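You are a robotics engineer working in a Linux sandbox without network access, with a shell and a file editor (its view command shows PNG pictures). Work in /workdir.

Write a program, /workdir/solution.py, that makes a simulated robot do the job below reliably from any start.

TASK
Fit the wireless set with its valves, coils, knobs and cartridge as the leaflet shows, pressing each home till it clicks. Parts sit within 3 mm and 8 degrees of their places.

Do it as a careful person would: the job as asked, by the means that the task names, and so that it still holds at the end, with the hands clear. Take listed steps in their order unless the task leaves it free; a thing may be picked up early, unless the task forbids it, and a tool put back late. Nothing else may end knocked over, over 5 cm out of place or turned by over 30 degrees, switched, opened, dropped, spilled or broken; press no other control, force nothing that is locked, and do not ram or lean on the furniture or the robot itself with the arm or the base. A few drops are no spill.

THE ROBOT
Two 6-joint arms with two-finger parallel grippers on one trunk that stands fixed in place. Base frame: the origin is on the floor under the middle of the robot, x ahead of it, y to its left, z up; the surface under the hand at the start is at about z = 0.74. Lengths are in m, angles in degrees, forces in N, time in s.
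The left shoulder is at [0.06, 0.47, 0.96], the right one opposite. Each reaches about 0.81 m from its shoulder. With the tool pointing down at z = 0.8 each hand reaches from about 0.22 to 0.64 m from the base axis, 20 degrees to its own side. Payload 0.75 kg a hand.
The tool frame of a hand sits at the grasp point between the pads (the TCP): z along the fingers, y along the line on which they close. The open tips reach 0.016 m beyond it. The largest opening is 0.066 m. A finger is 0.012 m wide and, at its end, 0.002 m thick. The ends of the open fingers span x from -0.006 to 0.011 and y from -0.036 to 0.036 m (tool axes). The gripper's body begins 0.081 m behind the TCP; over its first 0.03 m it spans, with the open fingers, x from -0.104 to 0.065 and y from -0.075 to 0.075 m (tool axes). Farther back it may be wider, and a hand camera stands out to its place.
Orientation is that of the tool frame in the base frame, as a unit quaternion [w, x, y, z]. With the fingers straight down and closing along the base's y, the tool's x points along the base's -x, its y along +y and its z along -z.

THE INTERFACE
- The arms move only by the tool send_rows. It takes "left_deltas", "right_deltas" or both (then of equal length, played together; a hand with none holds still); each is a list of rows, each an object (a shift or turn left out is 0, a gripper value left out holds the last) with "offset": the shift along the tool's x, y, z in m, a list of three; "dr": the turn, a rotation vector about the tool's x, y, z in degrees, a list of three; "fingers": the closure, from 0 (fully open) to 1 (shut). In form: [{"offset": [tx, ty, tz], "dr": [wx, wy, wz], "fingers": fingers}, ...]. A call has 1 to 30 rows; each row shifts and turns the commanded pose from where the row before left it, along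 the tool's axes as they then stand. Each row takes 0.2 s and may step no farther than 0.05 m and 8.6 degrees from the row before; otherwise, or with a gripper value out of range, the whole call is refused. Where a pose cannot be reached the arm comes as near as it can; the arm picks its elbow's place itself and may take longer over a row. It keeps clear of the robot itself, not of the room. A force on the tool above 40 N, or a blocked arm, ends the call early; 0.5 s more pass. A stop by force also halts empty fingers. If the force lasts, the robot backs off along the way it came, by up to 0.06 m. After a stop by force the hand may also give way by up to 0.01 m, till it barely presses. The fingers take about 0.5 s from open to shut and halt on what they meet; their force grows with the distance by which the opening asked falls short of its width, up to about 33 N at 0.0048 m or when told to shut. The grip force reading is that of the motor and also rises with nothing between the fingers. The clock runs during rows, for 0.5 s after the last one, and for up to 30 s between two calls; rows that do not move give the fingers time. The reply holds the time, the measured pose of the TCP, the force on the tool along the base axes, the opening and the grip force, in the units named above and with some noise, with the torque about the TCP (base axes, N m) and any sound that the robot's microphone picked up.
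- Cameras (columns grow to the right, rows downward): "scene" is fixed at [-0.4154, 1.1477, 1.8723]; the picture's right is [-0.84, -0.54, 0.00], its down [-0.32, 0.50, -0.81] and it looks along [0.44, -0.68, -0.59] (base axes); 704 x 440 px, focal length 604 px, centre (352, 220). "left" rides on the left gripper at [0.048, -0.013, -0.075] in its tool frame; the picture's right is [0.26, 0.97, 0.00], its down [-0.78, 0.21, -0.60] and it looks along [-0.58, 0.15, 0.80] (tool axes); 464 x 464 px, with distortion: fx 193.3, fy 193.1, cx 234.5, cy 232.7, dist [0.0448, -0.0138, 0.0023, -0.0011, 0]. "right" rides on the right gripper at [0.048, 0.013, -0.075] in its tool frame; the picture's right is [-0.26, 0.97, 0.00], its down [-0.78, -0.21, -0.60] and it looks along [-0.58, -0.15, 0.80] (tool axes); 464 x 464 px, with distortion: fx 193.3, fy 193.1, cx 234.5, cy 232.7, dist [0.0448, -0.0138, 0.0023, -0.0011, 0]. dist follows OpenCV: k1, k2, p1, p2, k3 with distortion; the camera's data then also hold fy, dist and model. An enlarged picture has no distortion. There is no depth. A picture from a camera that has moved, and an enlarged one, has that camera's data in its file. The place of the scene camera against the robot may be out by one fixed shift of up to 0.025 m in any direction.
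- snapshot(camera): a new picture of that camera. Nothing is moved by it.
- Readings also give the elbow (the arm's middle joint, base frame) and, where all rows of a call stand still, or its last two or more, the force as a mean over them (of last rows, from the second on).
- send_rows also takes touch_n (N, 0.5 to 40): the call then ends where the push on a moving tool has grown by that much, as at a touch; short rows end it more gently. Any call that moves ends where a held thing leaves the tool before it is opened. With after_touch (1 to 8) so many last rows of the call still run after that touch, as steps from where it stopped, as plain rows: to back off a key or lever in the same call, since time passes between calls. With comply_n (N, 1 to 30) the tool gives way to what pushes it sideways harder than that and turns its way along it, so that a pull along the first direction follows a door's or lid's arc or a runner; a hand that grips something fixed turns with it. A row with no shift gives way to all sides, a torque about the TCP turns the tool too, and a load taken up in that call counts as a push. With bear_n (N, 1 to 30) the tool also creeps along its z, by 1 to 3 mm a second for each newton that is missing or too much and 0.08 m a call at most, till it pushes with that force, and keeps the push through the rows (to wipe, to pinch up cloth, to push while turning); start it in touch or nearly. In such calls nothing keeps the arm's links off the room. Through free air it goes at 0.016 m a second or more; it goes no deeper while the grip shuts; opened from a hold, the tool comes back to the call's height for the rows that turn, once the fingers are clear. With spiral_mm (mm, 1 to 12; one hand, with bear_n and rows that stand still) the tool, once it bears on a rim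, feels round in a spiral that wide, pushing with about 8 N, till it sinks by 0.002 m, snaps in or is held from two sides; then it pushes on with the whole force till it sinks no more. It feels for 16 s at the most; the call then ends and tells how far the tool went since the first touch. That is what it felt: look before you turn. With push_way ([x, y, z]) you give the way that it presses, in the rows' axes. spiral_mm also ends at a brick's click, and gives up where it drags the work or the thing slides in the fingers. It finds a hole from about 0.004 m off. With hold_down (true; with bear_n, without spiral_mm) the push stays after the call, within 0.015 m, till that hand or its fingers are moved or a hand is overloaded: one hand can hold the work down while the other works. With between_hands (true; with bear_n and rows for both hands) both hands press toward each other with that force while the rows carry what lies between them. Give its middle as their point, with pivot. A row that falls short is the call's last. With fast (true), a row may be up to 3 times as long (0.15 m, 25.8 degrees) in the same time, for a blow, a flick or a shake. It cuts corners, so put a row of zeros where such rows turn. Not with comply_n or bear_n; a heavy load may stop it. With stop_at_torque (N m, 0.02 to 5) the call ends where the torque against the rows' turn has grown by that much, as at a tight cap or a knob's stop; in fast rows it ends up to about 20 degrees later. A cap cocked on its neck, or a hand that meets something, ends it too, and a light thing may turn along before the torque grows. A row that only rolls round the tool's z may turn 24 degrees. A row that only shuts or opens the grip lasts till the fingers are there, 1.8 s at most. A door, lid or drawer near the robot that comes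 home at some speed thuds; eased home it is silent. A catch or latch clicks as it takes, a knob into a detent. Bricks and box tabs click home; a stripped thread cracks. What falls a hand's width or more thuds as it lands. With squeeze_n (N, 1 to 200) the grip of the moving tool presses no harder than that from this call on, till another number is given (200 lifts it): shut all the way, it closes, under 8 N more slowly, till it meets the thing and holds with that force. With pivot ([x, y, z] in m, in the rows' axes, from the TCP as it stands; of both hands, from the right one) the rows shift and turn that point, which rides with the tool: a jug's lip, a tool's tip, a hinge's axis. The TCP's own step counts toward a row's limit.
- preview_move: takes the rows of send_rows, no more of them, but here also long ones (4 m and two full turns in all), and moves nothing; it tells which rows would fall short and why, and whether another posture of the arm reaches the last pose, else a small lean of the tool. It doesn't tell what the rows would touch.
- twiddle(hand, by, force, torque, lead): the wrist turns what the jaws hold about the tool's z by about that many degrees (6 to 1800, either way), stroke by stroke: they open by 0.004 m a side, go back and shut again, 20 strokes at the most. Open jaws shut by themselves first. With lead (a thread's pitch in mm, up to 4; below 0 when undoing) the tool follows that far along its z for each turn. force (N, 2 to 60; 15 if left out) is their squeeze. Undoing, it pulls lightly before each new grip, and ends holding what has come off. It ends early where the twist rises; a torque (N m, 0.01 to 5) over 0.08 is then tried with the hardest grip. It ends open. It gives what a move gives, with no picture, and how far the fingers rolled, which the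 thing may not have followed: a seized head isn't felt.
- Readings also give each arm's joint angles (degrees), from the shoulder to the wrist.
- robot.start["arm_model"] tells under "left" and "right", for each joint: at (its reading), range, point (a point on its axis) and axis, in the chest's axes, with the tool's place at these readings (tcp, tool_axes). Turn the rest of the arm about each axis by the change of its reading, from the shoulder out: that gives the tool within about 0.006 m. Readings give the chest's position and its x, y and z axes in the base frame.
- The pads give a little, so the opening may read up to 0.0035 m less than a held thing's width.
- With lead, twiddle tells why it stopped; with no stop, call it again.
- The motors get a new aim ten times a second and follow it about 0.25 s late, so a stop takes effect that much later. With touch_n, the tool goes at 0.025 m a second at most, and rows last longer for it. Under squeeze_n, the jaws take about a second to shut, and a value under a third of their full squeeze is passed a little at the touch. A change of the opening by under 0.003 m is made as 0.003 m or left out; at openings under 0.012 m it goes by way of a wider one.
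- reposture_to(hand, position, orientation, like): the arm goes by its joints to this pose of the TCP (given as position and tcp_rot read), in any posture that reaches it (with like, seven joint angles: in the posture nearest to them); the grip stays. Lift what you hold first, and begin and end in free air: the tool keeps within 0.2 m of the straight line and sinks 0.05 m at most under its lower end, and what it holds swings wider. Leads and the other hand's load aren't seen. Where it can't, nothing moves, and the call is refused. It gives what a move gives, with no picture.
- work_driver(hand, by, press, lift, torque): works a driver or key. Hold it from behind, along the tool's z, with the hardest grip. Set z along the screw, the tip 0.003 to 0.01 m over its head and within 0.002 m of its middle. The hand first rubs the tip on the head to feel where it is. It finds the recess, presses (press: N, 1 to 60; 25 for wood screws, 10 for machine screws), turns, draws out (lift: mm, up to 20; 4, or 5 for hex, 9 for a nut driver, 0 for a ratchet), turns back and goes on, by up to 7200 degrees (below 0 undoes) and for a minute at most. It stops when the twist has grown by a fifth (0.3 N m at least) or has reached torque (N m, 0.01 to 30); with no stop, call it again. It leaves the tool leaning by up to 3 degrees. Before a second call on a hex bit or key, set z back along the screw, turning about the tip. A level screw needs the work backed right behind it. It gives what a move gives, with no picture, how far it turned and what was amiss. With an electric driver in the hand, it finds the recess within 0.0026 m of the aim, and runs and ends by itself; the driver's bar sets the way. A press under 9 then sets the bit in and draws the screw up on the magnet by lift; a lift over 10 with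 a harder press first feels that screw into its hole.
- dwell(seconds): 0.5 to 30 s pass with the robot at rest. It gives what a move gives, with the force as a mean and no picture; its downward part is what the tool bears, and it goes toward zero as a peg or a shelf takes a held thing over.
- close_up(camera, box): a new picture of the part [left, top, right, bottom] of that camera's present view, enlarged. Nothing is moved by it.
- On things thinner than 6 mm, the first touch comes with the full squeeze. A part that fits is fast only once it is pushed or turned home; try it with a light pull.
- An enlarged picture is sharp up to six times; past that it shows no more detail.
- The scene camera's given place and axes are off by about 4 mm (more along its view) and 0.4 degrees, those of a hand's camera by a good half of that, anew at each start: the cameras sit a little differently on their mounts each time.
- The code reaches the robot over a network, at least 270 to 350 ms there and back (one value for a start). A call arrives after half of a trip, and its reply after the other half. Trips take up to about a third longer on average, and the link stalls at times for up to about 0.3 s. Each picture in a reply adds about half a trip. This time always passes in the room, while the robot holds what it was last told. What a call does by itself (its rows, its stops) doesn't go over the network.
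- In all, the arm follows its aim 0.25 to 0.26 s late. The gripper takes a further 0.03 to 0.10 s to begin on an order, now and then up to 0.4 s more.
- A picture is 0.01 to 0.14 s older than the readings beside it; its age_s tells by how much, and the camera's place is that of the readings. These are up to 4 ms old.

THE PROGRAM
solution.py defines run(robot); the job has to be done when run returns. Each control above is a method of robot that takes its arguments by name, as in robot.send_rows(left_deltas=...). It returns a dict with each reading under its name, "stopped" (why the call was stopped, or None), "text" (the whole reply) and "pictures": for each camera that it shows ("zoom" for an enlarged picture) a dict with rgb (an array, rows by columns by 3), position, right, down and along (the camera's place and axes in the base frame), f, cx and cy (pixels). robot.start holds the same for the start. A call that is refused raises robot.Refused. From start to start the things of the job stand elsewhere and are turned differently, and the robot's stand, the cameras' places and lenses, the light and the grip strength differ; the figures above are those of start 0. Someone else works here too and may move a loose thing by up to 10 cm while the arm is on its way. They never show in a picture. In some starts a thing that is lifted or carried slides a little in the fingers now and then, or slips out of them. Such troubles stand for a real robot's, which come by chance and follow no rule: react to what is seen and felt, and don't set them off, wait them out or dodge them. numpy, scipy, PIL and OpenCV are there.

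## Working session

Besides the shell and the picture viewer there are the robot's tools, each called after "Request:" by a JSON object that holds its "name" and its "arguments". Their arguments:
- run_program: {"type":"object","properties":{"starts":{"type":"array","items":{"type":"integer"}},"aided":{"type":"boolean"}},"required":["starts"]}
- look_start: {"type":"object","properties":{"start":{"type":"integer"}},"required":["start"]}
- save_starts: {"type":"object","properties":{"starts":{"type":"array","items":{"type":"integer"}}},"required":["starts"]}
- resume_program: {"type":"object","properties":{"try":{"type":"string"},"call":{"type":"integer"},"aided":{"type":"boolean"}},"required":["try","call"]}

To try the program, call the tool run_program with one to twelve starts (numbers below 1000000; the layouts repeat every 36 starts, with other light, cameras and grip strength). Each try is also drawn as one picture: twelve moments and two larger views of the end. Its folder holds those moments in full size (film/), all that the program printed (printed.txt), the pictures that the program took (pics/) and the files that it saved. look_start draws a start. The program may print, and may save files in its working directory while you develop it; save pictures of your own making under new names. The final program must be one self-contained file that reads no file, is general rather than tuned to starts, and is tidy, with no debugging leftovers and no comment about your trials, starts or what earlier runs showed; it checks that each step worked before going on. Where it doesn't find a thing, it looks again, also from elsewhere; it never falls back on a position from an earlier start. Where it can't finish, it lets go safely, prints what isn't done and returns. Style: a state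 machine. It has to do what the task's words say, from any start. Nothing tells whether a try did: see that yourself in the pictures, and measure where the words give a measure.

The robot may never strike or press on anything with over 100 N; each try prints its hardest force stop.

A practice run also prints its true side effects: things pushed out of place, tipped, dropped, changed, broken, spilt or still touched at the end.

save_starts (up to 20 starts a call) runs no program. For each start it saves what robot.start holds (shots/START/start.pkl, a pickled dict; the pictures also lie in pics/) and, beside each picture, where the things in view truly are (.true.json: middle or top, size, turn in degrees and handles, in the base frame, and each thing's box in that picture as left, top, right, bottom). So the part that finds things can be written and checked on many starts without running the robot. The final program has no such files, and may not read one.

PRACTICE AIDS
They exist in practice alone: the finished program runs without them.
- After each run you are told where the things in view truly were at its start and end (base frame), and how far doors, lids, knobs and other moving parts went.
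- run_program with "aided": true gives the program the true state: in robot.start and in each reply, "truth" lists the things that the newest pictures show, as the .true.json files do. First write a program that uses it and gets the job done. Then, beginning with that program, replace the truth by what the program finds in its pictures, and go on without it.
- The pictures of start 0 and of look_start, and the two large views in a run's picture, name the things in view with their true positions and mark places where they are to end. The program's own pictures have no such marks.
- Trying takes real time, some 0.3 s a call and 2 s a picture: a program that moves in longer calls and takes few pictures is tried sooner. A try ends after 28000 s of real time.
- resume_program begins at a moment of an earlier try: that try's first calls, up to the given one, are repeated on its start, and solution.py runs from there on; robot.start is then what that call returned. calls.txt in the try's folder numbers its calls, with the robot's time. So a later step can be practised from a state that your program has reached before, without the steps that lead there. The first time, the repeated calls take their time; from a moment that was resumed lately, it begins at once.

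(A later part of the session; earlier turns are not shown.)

```bash
cd /workdir && cat src/g_job.py src/zdev.py devlib.py plantest.py
```

```text
# ---------------------------------------------------------------- the job

PARKED = np.array([0, -20, 95, 0, 100, 0]) * DEG
LOOKOUTS = [(0.32, 0.08, 1.04, 0, 0), (0.47, 0.12, 1.06, 20, -25), (0.48, 0.33, 1.04, 8, 0), (0.33, 0.33, 1.03, 0, 0)]
SEARCH_POINTS = box((0.3, 0.48, 0.66), (0, -0.2, 0.2, -0.4, 0.4, -0.58), (TABLE_Z,))
SEARCH_ROUNDS, MOST_SETBACKS, ENTRY_TRIES = 3, 40, 10
FINGERTIPS = np.array([0, 0, 16 * MM])


class Job:
    """The state machine: each state is a method that returns the next one."""

    def __init__(self, robot):
        self.arms = [Arm(robot, "left"), Arm(robot, "right")]
        self.scene = Scene(self.arms)
        self.move = self.held = None
        self.leads, self.searches, self.setbacks = [], 0, 0

    def run(self):
        state = self.survey
        while state:
            try:
                say('STATE', state.__name__, 't=%.0f' % self.arm.time)
                state = state()
            except Trouble as trouble:
                say('TROUBLE', trouble)
                self.setbacks += 1
                if self.setbacks < MOST_SETBACKS:
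                    state = self.recover
                else:
                    print(f"Giving up: {trouble}.")
                    state = self.finish if self.setbacks < MOST_SETBACKS + 3 else None
        for seat in self.scene.seats:
            if not seat.home:
                print(f"Not done: a {seat.kind.name} is not pressed home.")

    # ---- states

    def survey(self):
        """Look over the whole table with both hands' cameras."""
        for arm, side in zip(self.arms, (1, -1)):
            for x, y, z, tilt, yaw in LOOKOUTS:
                y = side * y - (0.06 if abs(y) > 0.2 else 0.03) * (side < 0)
                self.travel(arm, pose(leaning(tilt, turns(2, side * yaw)), (x, y, z)))
                self.scene.observe(arm)
        say('bounds', self.scene.bounds / MM, *['\n   %s %s %.2f' % (t.kind.name, t.middle / MM, t.merit) for t in self.scene.things])
        return self.plan

    def plan(self):
        """Choose the next move of the leaflet's first unfinished step."""
        scene, seats = self.scene, self.scene.next_seats()
        if not seats:
            return self.inspect
        if any(seat.thing for seat in seats):
            return self.push_home
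        things = [thing for kind in {seat.kind for seat in seats} for thing in scene.loose(kind)]
        if not things or not scene.calibration.places:
            return self.search
        self.move = Planner(scene, self.arms, things, seats).next_move()
        say('MOVE', self.move.thing.kind.name, self.move.arm.side, '%.1f' % self.move.cost, self.move.thing.middle / MM, 'transfer' if self.move.spot is not None else '')
        return self.approach

    def search(self):
        """Look for what is missing: first where it was last, then all over the table, each round from another side."""
        lap, index = divmod(self.searches, len(SEARCH_POINTS))
        if lap >= SEARCH_ROUNDS:
            print("Giving up: a part cannot be found.")
            return self.finish
        self.searches += not self.leads
        point = self.leads.pop() if self.leads else SEARCH_POINTS[index]
        if self.face(point, lap + len(self.leads)):
            self.scene.observe(self.arm, odd={seat.kind for seat in self.scene.next_seats()})
        return self.plan

    def approach(self):
        """Hover over the part, make sure that it is still there, and settle on the grip."""
        move, scene = self.move, self.scene
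        grip = move.thing.T @ move.grip
        self.travel(move.arm, moved(grip, HOVER * way_up(grip)))
        self.arm.grip(move.opening)
        scene.observe(self.arm)
        if not (move.thing in scene.things and scene.confirm(self.arm, move.thing)):
            self.lose(move.thing)
            return self.plan
        self.move = Planner(scene, self.arms, [move.thing], [move.seat]).next_move(move)
        step = to_step(inverse(grip) @ move.thing.T @ self.move.grip)
        near = self.move.arm is move.arm and norm(step[:3]) < 25 * MM and norm(step[3:]) < 25 * DEG
        say('   grip', self.move.arm.side, '%.1f' % self.move.cost, 'opening %.0f' % (self.move.opening / MM), 'tilt %.0f' % (np.arccos(-(move.thing.T @ self.move.grip)[2, 2]) / DEG), near)
        self.setbacks += 0 if near else 0.5
        return self.grasp if near or self.setbacks > MOST_SETBACKS else self.approach

    def grasp(self):
        """Take the part, lift it and see how it sits in the fingers."""
        arm, move, thing = self.arm, self.move, self.move.thing
        arm.grip(move.opening)
        grip = thing.T @ move.grip
        arm.straight(moved(grip, 24 * MM * way_up(grip)))
        before = thing.middle
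        if not self.scene.confirm(arm, thing) or norm(thing.middle - before) > 12 * MM:
            raise Trouble(f"the {thing.kind.name} has moved")
        grip = thing.T @ move.grip
        for height in (15 * MM, 8 * MM, 3 * MM, 0):
            miss = arm.steer(np.zeros(3), grip[:3, 3] + height * way_up(grip), free=height > 5 * MM)
        say('at grip', mm(inverse(grip) @ arm.tool), arm.force)
        arm.grip(0)
        say('width %.1f %.1f' % (arm.width / MM, move.width / MM))
        if abs(arm.width + 1 * MM - move.width) > 4.5 * MM:
            arm.grip(move.opening)
            raise Trouble(f"the fingers missed the {thing.kind.name}")
        thing.fix(lambda: arm.tool, thing.T)
        self.held, self.searches = thing, 0
        arm.straight(moved(arm.tool, HOVER * way_up(grip)))
        self.check_hold()
        return self.carry if move.spot is None else self.lay_down

    def carry(self):
        """Bring the part over its seat, turned in the way that suits the arm best."""
        thing, scene = self.held, self.scene
        goals = scene.place_of(self.move.seat) @ thing.kind.symmetry @ inverse(thing.local)
        costs = seat_costs(scene.room(without=thing), self.arm, goals, self.move.width)
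        say('   seat cost %.1f' % costs.min())
        if not np.isfinite(costs.min()):
            return self.lay_down
        self.travel(self.arm, moved(goals[costs.argmin()], HOVER * UP))
        self.check_hold()
        return self.enter

    def enter(self):
        """Set the part into the mouth of its seat; if it rests on the rim, lift it and aim anew."""
        arm, thing, kind = self.arm, self.held, self.held.kind
        bias = np.zeros(3)
        arm.sounds.clear()
        for attempt in range(ENTRY_TRIES):
            place = self.sight_seat()
            if not attempt or norm(to_step(inverse(place) @ thing.T)[3:]) > 2 * DEG:
                arm.straight(moved(place @ inverse(thing.local), (kind.travel + 16 * MM) * UP))
                place = self.sight_seat()
            slant = arm.slant()
            for heights in ((12, 8), (5, 2, -1)):
                tip, mouth = apply(thing.local, kind.tip), apply(place, kind.tip) + kind.travel * UP + bias
                for height in heights:
                    miss = arm.steer(tip, mouth + height * MM * (UP + slant), free=height > 0)
                    say('   h', height, miss / MM, arm.force)
                if height < 0:
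                    arm.press(tip, 4)
                place = self.sight_seat()
            off = apply(thing.T, kind.tip) - apply(place, kind.tip) - kind.travel * UP
            say('   ENTRY', kind.name, attempt, off / MM, 'bias', bias / MM)
            if norm(off[:2]) < 1.2 * MM if kind is CARTRIDGE else off[2] - bias[2] < -2.5 * MM:
                return self.press
            if kind is not CARTRIDGE and abs(off[2]) < 3.5 * MM:
                sight = apply(arm.tool, tip) - (arm.tool @ arm.mount)[:3, 3]
                bias += (sight * off[2] / sight[2] - bias) / min(attempt + 1, 2)
            arm.ease_off(14 * MM)
        self.move.seat.penalty += 1
        return self.lay_down

    def press(self):
        """Press ever harder till the part clicks or slides in the fingers, then let go."""
        arm, thing, seat = self.arm, self.held, self.move.seat
        tip = apply(thing.local, thing.kind.tip)
        place = self.sight_seat()
        for force in range(8, 27, 3):
            if arm.clicked or thing.T[2, 3] < place[2, 3] - 2.5 * MM:
                break
            arm.press(tip, force)
            say('   press', force, (thing.T[:3, 3] - place[:3, 3]) / MM, arm.force, arm.sounds)
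        arm.press(tip, 0)
        self.sight_seat()
        arm.grip(self.move.width + 12 * MM)
        self.held = None
        self.scene.put(thing, seat, inverse(place) @ thing.T)
        seat.clicked = arm.clicked
        arm.straight(moved(arm.tool, HOVER * UP))
        self.check_seat(seat)
        return self.plan

    def push_home(self):
        """Push a part that stands in its seat home with the fingertips."""
        scene = self.scene
        seat = next(seat for seat in scene.next_seats() if seat.thing)
        arm, goal = push_pose(scene, self.arms, seat)
        self.travel(arm, moved(goal, 35 * MM * UP))
        arm.grip(seat.kind.push_width)
        arm.straight(moved(goal, 18 * MM * UP))
        seat.pushes += 1
        place = self.check_seat(seat)
        if seat.thing and not seat.home:
            arm.sounds.clear()
            top = apply(place @ inverse(seat.local) @ seat.thing.local, seat.kind.top)
            for height in (12, 7, 3, 0):
                arm.steer(FINGERTIPS, top + height * MM * UP, free=height > 4)
            for force in range(6, 31, 4):
                if not arm.clicked and apply(arm.tool, FINGERTIPS)[2] > apply(place, seat.kind.top)[2] - 9 * MM:
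                    arm.press(FINGERTIPS, force)
                    say('   push', force, (apply(arm.tool, FINGERTIPS) - top) / MM, arm.force, arm.sounds)
            seat.clicked |= arm.clicked
            arm.ease_off(25 * MM)
            self.check_seat(seat)
        if seat.pushes > 3 and not seat.home:
            print(f"Giving up: the {seat.kind.name} does not click.")
            return self.finish
        return self.plan

    def lay_down(self):
        """Put the part on the table, where it can be taken better."""
        arm, thing, scene = self.arm, self.held, self.scene
        goal = lay_pose(scene, self.arms, arm, thing, self.move)
        self.travel(arm, moved(goal, HOVER * way_up(goal)))
        self.check_hold()
        arm.straight(moved(goal, 18 * MM * way_up(goal)))
        for height in range(12, -12, -2):
            miss = arm.steer(np.zeros(3), goal[:3, 3] + height * MM * UP, free=height > 7)
            say('   lay', height, miss / MM, arm.force)
            if height < 7 and miss[2] > 2.5 * MM:
                break
        arm.grip(self.move.width + 16 * MM)
        self.held = None
        thing.fix(lambda: np.eye(4), thing.T)
        arm.straight(moved(arm.tool, HOVER * way_up(goal)))
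        self.setbacks += 0.5
        if not scene.confirm(arm, thing):
            self.lose(thing)
        return self.plan

    def inspect(self):
        """Look once more at every seat."""
        for seat in self.scene.seats:
            if self.face(self.scene.place_of(seat)[:3, 3], 0):
                self.check_seat(seat)
        return self.plan if self.scene.next_seats() else self.finish

    def recover(self):
        """Get clear after a setback, and go on with what the hand still holds."""
        arm = self.arm
        if self.held and arm.width < self.move.width - 7 * MM:
            self.lose(self.held)
            self.held = None
        if not self.held:
            arm.grip(min(arm.width + 12 * MM, OPEN))
        arm.rise(HOVER if self.scene.room(without=self.held).clearance(arm, arm.q[None], arm.width)[0] < 0.04 else 0)
        if self.held:
            return self.carry if self.move.spot is None else self.lay_down
        return self.plan if self.scene.calibration.places else self.survey

    def finish(self):
        """Leave nothing in the hands and take them clear of the work."""
        if self.held and self.setbacks <= MOST_SETBACKS + 1:
            self.lay_down()
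        for arm in self.arms:
            self.park(arm)
        return None

    # ---- what the states share

    def park(self, arm):
        if np.abs(arm.q - PARKED).max() > 10 * DEG:
            arm.glide(self.scene.room().route(arm, PARKED, arm.width))

    def travel(self, arm, goal):
        """Move one arm to a tool pose, with the other one out of the way."""
        if arm is not self.arm or not self.scene.things:
            self.arm = self.arms[arm is self.arms[0]]
            self.park(self.arm)
        self.arm, load = arm, np.zeros((0, 4))
        if self.held:
            load = np.c_[apply(self.held.local, self.held.kind.balls[:, :3]), self.held.kind.balls[:, 3]]
        arm.glide(self.scene.room(without=self.held).route(arm, arm.joints_for(goal), arm.width, load))
        say('   arrived', (arm.tool[:3, 3] - goal[:3, 3]) / MM)

    def face(self, point, variant):
        """Point a camera at a place, if any arm can."""
        arm, goal = lookout(self.scene, self.arms, point, variant)
        if arm:
            self.travel(arm, goal)
            arm.grip(OPEN)
        return arm is not None

    def lose(self, thing):
        """Forget where a part is, and note where to look for it first."""
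        self.leads = [thing.middle * (1, 1, 0) + TABLE_Z * UP] * 3
        self.scene.things = [other for other in self.scene.things if other is not thing]

    def check_hold(self):
        """Measure how the part sits in the fingers."""
        arm, thing, kind = self.arm, self.held, self.held.kind
        if arm.width < self.move.width - 7 * MM:
            raise Trouble(f"the {kind.name} slipped out")
        view = arm.look(thing.middle, 1.2 * kind.size + 0.02)
        others, frame = self.scene.others(view, thing), pose(arm.tool[:3, :3], thing.middle)
        fit = match([view], kind, thing.T, (4, 2.5, 4, 3, 7, 3), others, frame)
        if merit(fit) < 0.55:
            fit = max(fit, match([view], kind, thing.T, (9, 3, 9, 8, 20, 8), others, frame), key=merit)
        say('held', view.n, mm(inverse(frame) @ fit.T @ inverse(thing.T) @ frame), 'merit %.2f' % merit(fit))
        overlay('held', view, [(kind.shape, fit.T, others)])
        if merit(fit) > 0.3:
            thing.fix(thing.base, fit.T)

    def sight_seat(self):
        """The seat's pose as the camera shows it now, turned to suit the held part, which is measured too."""
        arm, thing, seat, scene = self.arm, self.held, self.move.seat, self.scene
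        kind = thing.kind
        if arm.width < self.move.width - 7 * MM:
            raise Trouble(f"the {kind.name} slipped out")
        views, radio = scene.sight_round(arm, apply(scene.place_of(seat), kind.tip) + 0.02 * UP, 0.1)
        others = scene.others(views[0], thing, radio)
        spread = np.r_[np.array([3, 2, 3]) * MM, np.array([3, 5, 3]) * DEG]
        fit = Fit(views, kind.shape, thing.T, spread, others, 2 * MM, pose(arm.tool[:3, :3], thing.middle))
        if fit.support < 0.5:
            self.check_hold()
        else:
            thing.fix(thing.base, fit.T)
        for v in views:
            overlay('seat', v, [(kind.shape, thing.T, others), (RADIO.shape, radio, scene.others(v, RADIO))])
        places = radio @ seat.local @ kind.symmetry
        place = places[np.argmin(norm(to_step(inverse(places) @ thing.T)[:, 3:]))]
        say('   off', views[1].n, mm(inverse(place) @ thing.T), 'sup %.2f' % fit.support, 'force', arm.force)
        return place

    def check_seat(self, seat):
        """Measure how the part stands in its seat; it is home when it has clicked and sits right down."""
        scene, thing, kind = self.scene, seat.thing, seat.kind
        views, radio = scene.sight_round(self.arm, thing.middle, 1.3 * kind.size + 0.02)
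        others, place = scene.others(views[0], thing, radio), radio @ seat.local
        guess = radio @ thing.local
        fit = match(views[::-1], kind, guess, (0.7, 0.7, 5, 2, 2, 2), others, place)
        off = to_step(inverse(place) @ fit.T)
        say('   CHECK', kind.name, views[1].n, mm(inverse(place) @ fit.T), 'merit %.2f' % merit(fit), 'clicked', seat.clicked)
        overlay('check', views[1], [(kind.shape, fit.T, others), (RADIO.shape, radio, scene.others(views[1], RADIO))])
        if merit(fit) > 0.3 and norm(off[:2]) < 3 * MM:
            scene.put(thing, seat, inverse(place) @ fit.T)
            seat.home = seat.clicked and off[2] < 2.5 * MM
        elif seat.clicked:
            seat.home = True
        else:
            self.lose(thing)
            seat.thing = None
        return place


def run(robot):
    Job(robot).run()


# ---- development hooks
import pickle, time, sys, traceback
np.set_printoptions(precision=1,suppress=True,linewidth=170)
LOG=[];T0=time.process_time()
def mm(T): s=to_step(T);return np.r_[s[:3]/MM,s[3:]/DEG]
def say(*a): print(*a,file=open('trace.txt','a'))
_look=Arm.look
def look(self,at=None,size=0.0):
    v=_look(self,at,size);v.n=len(LOG);LOG.append(dict(side=self.side,read=v.read,errors=self.errors.copy(),width=v.width,T=v.T,f=v.f,centre=v.centre,jpg=cv2.imencode('.jpg',v.rgb,[1,96])[1]));return v
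Arm.look=look
def overlay(name,view,pairs):
    LOG[view.n]['poses']=[T for _,T,_ in pairs]
    im=np.ascontiguousarray(view.rgb.copy())
    for shape,T,others in pairs:
        e=Edges(view,shape,T,others)
        if len(e.points)<2: continue
        at,sure=e.search(T,2.5)
        for a,b,s in zip(e.pixels(T),at,sure):
            x,y=np.rint(a).astype(int);im[max(y,0):y+1,max(x,0):x+2]=(0,255,255) if s>.3 and norm(a-b)<1.5 else (255,0,255)
    cv2.imwrite('o%03d_%s.jpg'%(view.n,name.replace(' ','')),im[...,::-1])
_measure=Scene.measure
def measure(self,arm,kind,guess,thing=None,odd=False):
    v,f=_measure(self,arm,kind,guess,thing,odd);LOG[v.n].update(kind=kind.name,guess=guess,fit=f.T,merit=merit(f),bodies=[(k.name,T) for k,T in self.bodies(thing)])
    say('  measure',v.n,kind.name,apply(f.T,kind.middle)/MM,'merit %.2f'%merit(f),'known' if thing else '');overlay(kind.name,v,[(kind.shape,f.T,self.others(v,thing))]);return v,f
Scene.measure=measure
_cal=Scene.calibrate
def calibrate(self,views,fit):
    d=mm(inverse(self.calibration.T)@fit.T) if self.calibration.places else 0;_cal(self,views,fit);say('  calib',views[0].n,views[0].arm.side,'%.2f %d'%(fit.support,fit.count),d,views[0].arm.errors/np.r_[[DEG]*6,[MM]*3,[DEG]*3])
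Scene.calibrate=calibrate
MOVES=[]
_call=Arm.call
def call(self,control,**k):
    r=_call(self,control,**k)
    extra=[l for l in r['text'].splitlines() if l.startswith(('heard','stopped')) or 'reach' in l]
    if extra: say('  reply',extra)
    return r
Arm.call=call
_note=Arm.note
def note(self,reply):
    _note(self,reply)
    if hasattr(self,'lead'):
        f=sys._getframe(2);names=[]
        while f and len(names)<4: names.append(f.f_code.co_name);f=f.f_back
        MOVES.append(dict(side=self.side,t=self.time,aim=self.aim.copy(),read=self.read.copy(),lead=self.lead.copy(),force=self.force,width=self.width,names=names))
Arm.note=note
_run=run
def run(robot):
    try: _run(robot)
    except Exception: traceback.print_exc(file=sys.stdout)
    finally: pickle.dump(LOG,open('views.pkl','wb'));pickle.dump(MOVES,open('moves.pkl','wb'));say('cpu',time.process_time()-T0)
import sys,pickle,glob,json
sys.path.insert(0,'/workdir/src')
import numpy as np
np.set_printoptions(precision=3,suppress=True,linewidth=170)
for _f in sorted(glob.glob('/workdir/src/[a-h]_*.py')): exec(compile(open(_f).read(),_f,'exec'))
def draw(view,shape,T,others=(),scale=2,im=None):
    if im is None: im=cv2.resize(view.rgb,None,fx=scale,fy=scale,interpolation=cv2.INTER_CUBIC)
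    e=Edges(view,shape,T,others)
    if len(e.points)<2: return im
    at,sure=e.search(T,2.5);p=e.pixels(T)
    for a,b,s in zip(p,at,sure):
        ok=s>.3 and np.linalg.norm(a-b)<1.5
        x,y=((a+.5)*scale).astype(int)
        im[max(y-1,0):y+1,max(x-1,0):x+1]=(0,255,255) if ok else (255,0,255)
    return im
def tile(ims,cols,out='/workdir/v/m.png',labels=None):
    h=max(i.shape[0] for i in ims);w=max(i.shape[1] for i in ims);W=np.zeros((h*((len(ims)+cols-1)//cols),w*cols,3),'u1')
    for k,i in enumerate(ims):
        i=np.ascontiguousarray(i)
        if labels: cv2.putText(i,str(labels[k]),(4,16),0,.5,(255,255,0),1,cv2.LINE_AA)
        W[h*(k//cols):h*(k//cols)+i.shape[0],w*(k%cols):w*(k%cols)+i.shape[1]]=i
    cv2.imwrite(out,W[...,::-1])
def log(run): return pickle.load(open(f'/workdir/runs/{run}/log.pkl','rb'))
def tool_pose(r,s): return pose(Rotation.from_quat(np.roll(r[s+'_tcp_rot'],-1)).as_matrix(),r[s+'_position'])
def truth(n):
    th=[]
    for f in sorted(glob.glob(f'/workdir/shots/{n%36}/pics/*.true.json')):
        for t in json.load(open(f))['things']:
            if not any(t['name']==u['name'] and np.allclose(t['centre'],u['centre'],atol=.003) for u in th): th.append(t)
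    return th
def views(run):
    n=int(run.split('start')[1])
    class Rb: start=pickle.load(open(f'/workdir/shots/{n%36}/start.pkl','rb'))
    arms={s:Arm(Rb,s) for s in('left','right')};V=[]
    for k,d in enumerate(pickle.load(open(f'/workdir/runs/{run}/views.pkl','rb'))):
        v=View(dict(rgb=cv2.imdecode(d['jpg'],1),f=d['f'],cx=d['centre'][0]+.5,cy=d['centre'][1]+.5,right=[1,0,0],down=[0,1,0],along=[0,0,1],position=[0,0,0]))
        v.T,v.arm,v.read,v.width,v.d,v.n=d['T'],arms[d['side']],d['read'],d['width'],d,k;V.append(v)
    return list(arms.values()),V
def hand(v): return (gripper_shape(v.width),v.T@inverse(v.arm.nominal_mount@from_step(v.d['errors'][6:])))
from devlib import *
import time
NM={'radio valve':VALVE,'tuning knob':KNOB,'yellow cartridge':CARTRIDGE,**{k.name:k for k in PARTS+BLOCKS}}
def world(n,rng):
    class Rb: start=pickle.load(open(f'shots/{n%36}/start.pkl','rb'))
    arms=[Arm(Rb,s) for s in('left','right')];sc=Scene(arms);sc.bounds=np.array([.2,.85,-.7,.48]);TR=truth(n)
    def add(kind,T): t=Thing(kind);t.fix(lambda:np.eye(4),T);sc.things.append(t)
    for t in TR:
        c=np.array(t['centre'])
        if t['name']=='wireless set': sc.calibration.places=[np.r_[c[:2],t['yaw']*DEG]]
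        elif 'leaflet' in t['name']: add(LEAFLET,pose(rot(2,(t['yaw']+90)*DEG),[c[0],c[1],.74])@shift(-.096))
        elif t['name'] in NM and NM[t['name']] in BLOCKS: add(NM[t['name']],pose(rot(2,(t['yaw']+(90 if 'rest' in t['name'] else 0))*DEG),[c[0],c[1],.74]))
    for t in TR:
        k=NM.get(t['name']);c=np.array(t['centre'])
        if k in PARTS:
            room=sc.room();best=None
            for _ in range(20):
                h=(t['yaw']*DEG if k is not VALVE else rng.uniform(0,7));T=moved(k.resting(rot(2,h)@k.lying[0]@(rot(2,rng.uniform(0,7)) if k is VALVE else np.eye(3))),c*(1,1,0))
                g=room.gaps(apply(T,k.shape.corners)).min()
                if best is None or g>best[0]: best=(g,T)
                if g>0: break
            add(k,best[1]);sc.bounds[2]=min(sc.bounds[2],apply(best[1],k.shape.corners)[:,1].min()-.01)
    return arms,sc
if __name__=='__main__':
  rng=np.random.default_rng(0)
  for n in map(int,sys.argv[1:]) if len(sys.argv)>1 else range(36):
    arms,sc=world(n,rng);o=[];t0=time.time()
    for step in STEPS:
        for _ in range(10):
            things=[t for k in step for t in sc.loose(k)];seats=[s for s in sc.seats if s.kind in step and not s.thing]
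            if not things or not seats: break
            try: m=Planner(sc,arms,things,seats).next_move()
            except Trouble as e: o.append('FAIL '+str(e));break
            lean=np.arccos(-m.grip[2,2])/DEG
            o.append('%s%s%s%d:%.1f'%('>' if m.spot is not None else '',m.thing.kind.name[0].upper(),m.arm.side[0],round(lean),m.cost))
            if m.spot is not None: m.thing.fix(lambda:np.eye(4),m.spot)
            else: m.thing.fix(lambda:np.eye(4),sc.place_of(m.seat));m.thing.seat=m.seat;m.seat.thing=m.thing
    print(n,*o,'%.0fs'%(time.time()-t0))
```

View /workdir/v/lay.png

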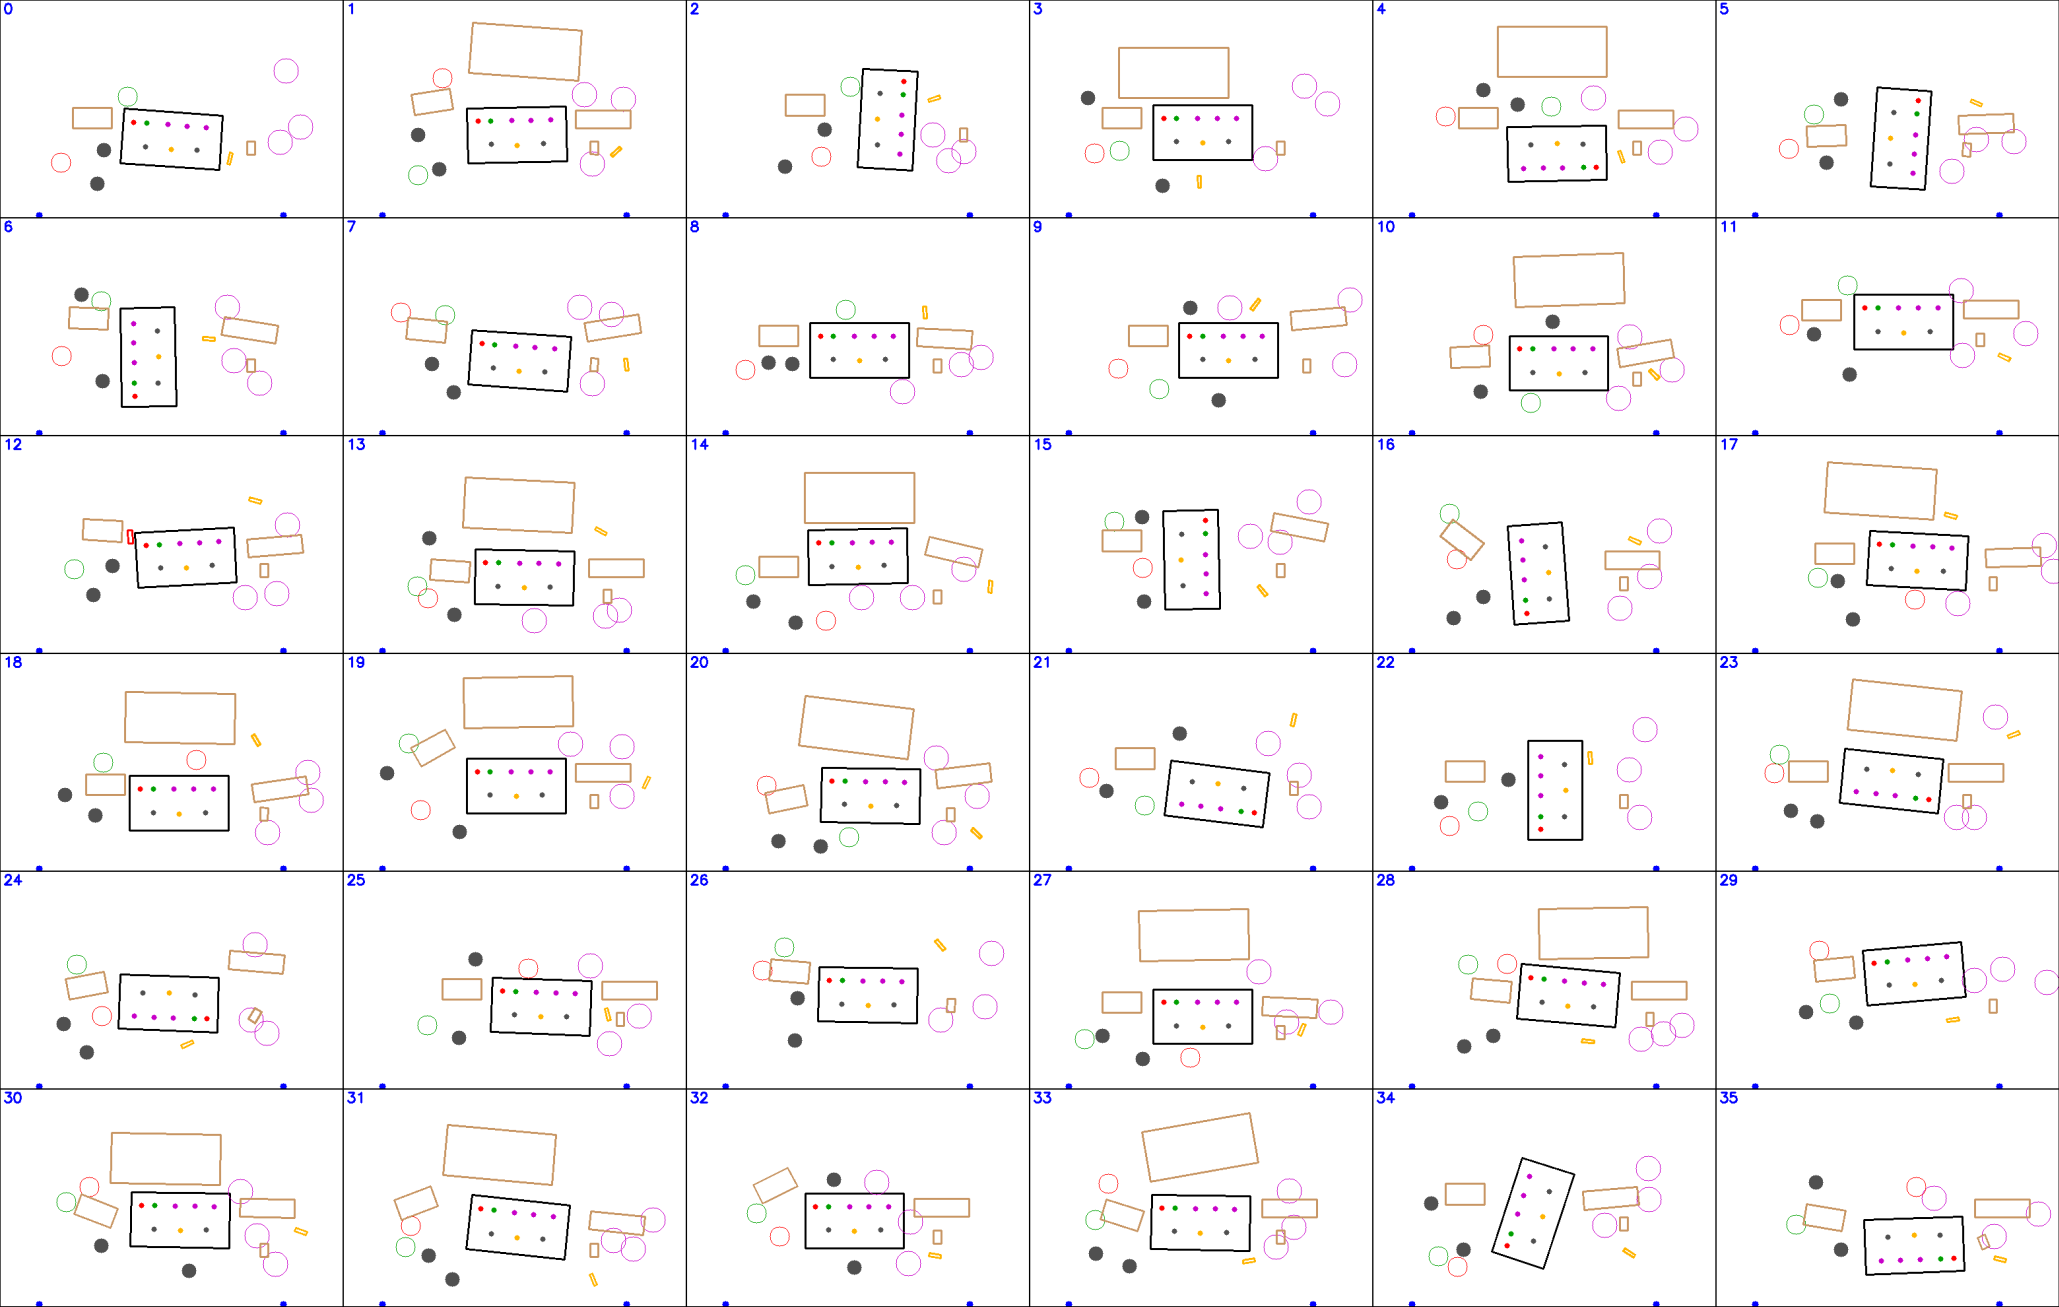

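```bash
cd /workdir && cat partcal2.py setcal4.py ba.py; ls runs | tail -8; cat shots/0/pics/000_scene.true.json | head -c 3000
```

```text
from ba import *
def valve(g):
    g=type('G',(),g)
    S=[(lathe([(g.br,0),(g.br,g.bh)],sides=32),BROWN,1)]
    S+=[(lathe([(.5,-g.pl),(g.pr,3-g.pl),(g.pr,0)],(a*g.pp,b*g.pp),10),BRASS,1) for a in(-1,1) for b in(-1,1)]
    S.append((lathe([(g.n0,g.bh),(g.r1-.5,48),(g.r1,55),(g.r1-4.5,g.z2)]),GLASS,.3))
    S.append((lathe([(g.r2,g.z2),(g.r2-3,81),(5,g.z4)]),STEEL,.1))
    return S
def coil(g):
    g=type('G',(),g)
    ring=np.stack(np.split(lathe([(r,x) for r in (g.ri,g.rr) for x in (-g.rw,g.rw)],(0,g.rz),24,0),4),1)
    S=[(box((-g.px,g.px),(-g.py,g.py),(0,g.ph)),BLACK,1)]+[(np.vstack([ring[k-1],ring[k]]),COL,1) for k in range(24)]
    return S+[(lathe([(.5,-g.pl),(g.pr,3-g.pl),(g.pr,0)],(0,b*g.pp),10),BRASS,1) for b in(-1,1)]
def knob(g):
    g=type('G',(),g)
    S=[(lathe([(g.sr,0),(g.sr,g.sh)],sides=36),BLACK,1),(lathe([(g.gr,g.sh),(g.gr,g.gh)]),BLACK,1)]
    return S+[(decal([(r,w) for r in(g.t0 if k%3 else g.t2,g.t1) for w in(-g.tw,g.tw)],g.sh)@rot(2,k*10*DEG).T,IVORY,.4) for k in range(36)]
def cart(g):
    g=type('G',(),g)
    return [(lathe([(g.r,-g.c0),(g.r,g.c0)],axis=0),YELLOW,1)]+[(lathe([(g.cr,s*g.c0),(g.cr,s*g.c1)],axis=0),STEEL,.6) for s in(-1,1)]
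VV=views('026_start0')[1]+views('026_start4')[1];ims=[]
def do(name,fn,G,free):
    items=[dict(views=[v],T=v.d['fit'],others=[hand(v)]) for v in VV if v.d.get('tour')==name and v.d['merit']>.4];print(name,len(items))
    g=bundle(fn,G,free.split(),items,iters=6,reach=4);ims.extend(draw(d['views'][0],Shape(fn(g)),d['T'],d['others'],scale=1) for d in items[::max(1,len(items)//4)][:4])
    k=[k for k in PARTS if k.name==name][0];print('z',np.array([apply(d['T'],k.middle)[2]-.74 for d in items]).round(4)*1000)
do('cartridge',cart,dict(r=5.4,cr=5.8,c0=14.4,c1=23),'r cr c0')
do('knob',knob,dict(sr=28,sh=4,gr=15.3,gh=23,t0=22.6,t1=26.5,t2=21,tw=.5),'sh gr gh t0 t1 t2 tw')
do('valve',valve,dict(br=15,bh=21,pp=7,pr=1.7,pl=12,n0=12.5,r1=19,r2=14.5,z2=71.5,z4=87.5),'bh pp pr pl r1 r2 z4')
GC=dict(rr=26.8,ri=13.1,rw=8,rz=41.5,px=7.8,py=16.5,ph=17.2,pp=9,pr=1.7,pl=12.5)
COL=GREEN;do('green coil',coil,GC,'rr ri rw rz px py ph pr pl')
COL=RED;do('red coil',coil,GC,'rr ri rw rz px py ph pr pl')
tile([cv2.resize(i,(380,380),interpolation=cv2.INTER_AREA) for i in ims],4)
from setcal3 import *
items=[]
for run in('026_start0','026_start4'):
    arms,V=views(run)
    items+=[dict(views=[v,V[v.n+1]],T=v.d['fit'],others=[hand(v)]) for v in V if v.d.get('tour')=='set']
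print(len(items))
free=[k for k in G if k not in('zp','v0','v2','vy','s2')]
g=bundle(solids,G,free,items,iters=4,reach=3)
tile([draw(d['views'][1],Shape(solids(g)),d['T'],d['others'],scale=1) for d in items[::3][:12]],4)
from devlib import *
def bundle(solids_of,g,free,items,iters=4,reach=3,spread=None,verbose=True):
    """items: list of dict(views,T,others); solids_of(g)->solid list"""
    g=dict(g)
    def boxes(g): return np.array([(np.min(p,0),np.max(p,0)) for p,_,_ in solids_of(g)])*MM
    for it in range(iters):
        sh=Shape(solids_of(g));B=boxes(g);Bs=[boxes({**g,k:g[k]+.01}) for k in free]
        H=np.eye(len(free))*1e-1;b=np.zeros(len(free));sup=[]
        for d in items:
            f=Fit(d['views'],sh,d.get('guess',d['T']),spread or [.02]*3+[.08]*3,d['others'],reach=.003,start=d['T']);d['T']=f.T;d['sup']=f.support;sup.append(f.support)
            if f.support<.3: continue
            Js=[];ms=[];ws=[]
            for e in f.edges:
                at,sure=e.search(f.T,reach)
                M=np.sum((e.pixels(f.T@from_step(np.vstack([np.zeros(6),1e-5*np.eye(6)])))-at)*e.normals,-1);m=M[0];J=list((M[1:]-m)/1e-5)
                P0=e.points;u=(P0-B[e.owner,0])/np.maximum(B[e.owner,1]-B[e.owner,0],1e-9)
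                for B2 in Bs:
                    e.points=B2[e.owner,0]+u*(B2[e.owner,1]-B2[e.owner,0]);J.append((np.sum((e.pixels(f.T)-at)*e.normals,-1)-m)/.01)
                e.points=P0;Js.append(np.array(J));ms.append(m);ws.append(sure*e.weights/(1+(m/1.2)**2)**2)
            J=np.concatenate(Js,1);m=np.concatenate(ms);w=np.concatenate(ws)
            A=(J*w)@J.T;c=(J*w)@m;A[:6,:6]+=np.diag(1/np.array(spread or [.02]*3+[.08]*3)**2);K=A[6:,:6]@np.linalg.inv(A[:6,:6])
            H+=A[6:,6:]-K@A[:6,6:];b+=c[6:]-K@c[:6]
        dx=-np.linalg.solve(H,b)
        for k,x in zip(free,dx): g[k]=round(float(g[k]+x),2)
        if verbose: print(it,'sup %.3f'%np.mean(sup),{k:g[k] for k in free} if it>=iters-2 else '')
    print('sd',dict(zip(free,np.sqrt(np.diag(np.linalg.inv(H))).round(2).tolist())))
    return g
020_start8
021_start0
022_start0
023_start0
024_start0
025_start0
026_start0
026_start4
{"time_s": 0.0, "things": [{"name": "wireless set", "centre": [0.414, -0.041, 0.782], "size": [0.38, 0.21, 0.084], "yaw": -94.0, "tilt": 0, "foot_top_z": [0.74, 0.824], "box": [263, 183, 394, 278]}, {"name": "radio valve", "centre": [0.676, -0.481, 0.758], "size": [0.038, 0.038, 0.1], "yaw": -41.0, "tilt": 86, "foot_top_z": [0.732, 0.783], "box": [339, 139, 353, 149]}, {"name": "radio valve", "centre": [0.403, -0.458, 0.758], "size": [0.038, 0.038, 0.1], "yaw": -50.0, "tilt": 86, "foot_top_z": [0.732, 0.783], "box": [387, 163, 416, 173]}, {"name": "radio valve", "centre": [0.462, -0.536, 0.758], "size": [0.038, 0.038, 0.1], "yaw": -84.0, "tilt": 86, "foot_top_z": [0.732, 0.783], "box": [388, 146, 409, 161]}, {"name": "red coil", "centre": [0.325, 0.384, 0.749], "size": [0.018, 0.051, 0.08], "yaw": 5.0, "tilt": 91, "foot_top_z": [0.739, 0.759], "box": [249, 318, 280, 340]}, {"name":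 "green coil", "centre": [0.579, 0.129, 0.749], "size": [0.018, 0.051, 0.08], "yaw": -155.0, "tilt": 91, "foot_top_z": [0.739, 0.759], "box": [238, 234, 266, 249]}, {"name": "tuning knob", "centre": [0.373, 0.22, 0.751], "size": [0.056, 0.056, 0.023], "yaw": 179.0, "tilt": 0, "foot_top_z": [0.74, 0.763], "box": [279, 277, 300, 294]}, {"name": "tuning knob", "centre": [0.242, 0.245, 0.751], "size": [0.056, 0.056, 0.023], "yaw": -23.0, "tilt": 0, "foot_top_z": [0.74, 0.763]}, {"name": "yellow cartridge", "centre": [0.34, -0.265, 0.746], "size": [0.046, 0.012, 0.012], "yaw": -13.0, "tilt": 0, "foot_top_z": [0.74, 0.752]}, {"name": "coil block", "centre": [0.495, 0.264, 0.752], "size": [0.15, 0.08, 0.025], "yaw": -90.0, "tilt": 0, "foot_top_z": [0.74, 0.765], "box": [214, 253, 273, 301]}, {"name": "cartridge rest", "centre": [0.38, -0.346, 0.746], "size": [0.03, 0.05, 0.012], "yaw": -90.0, "tilt": 0, "foot_top_z": [0.74, 0.752], "box": [382, 183, 399, 193]}]}
```

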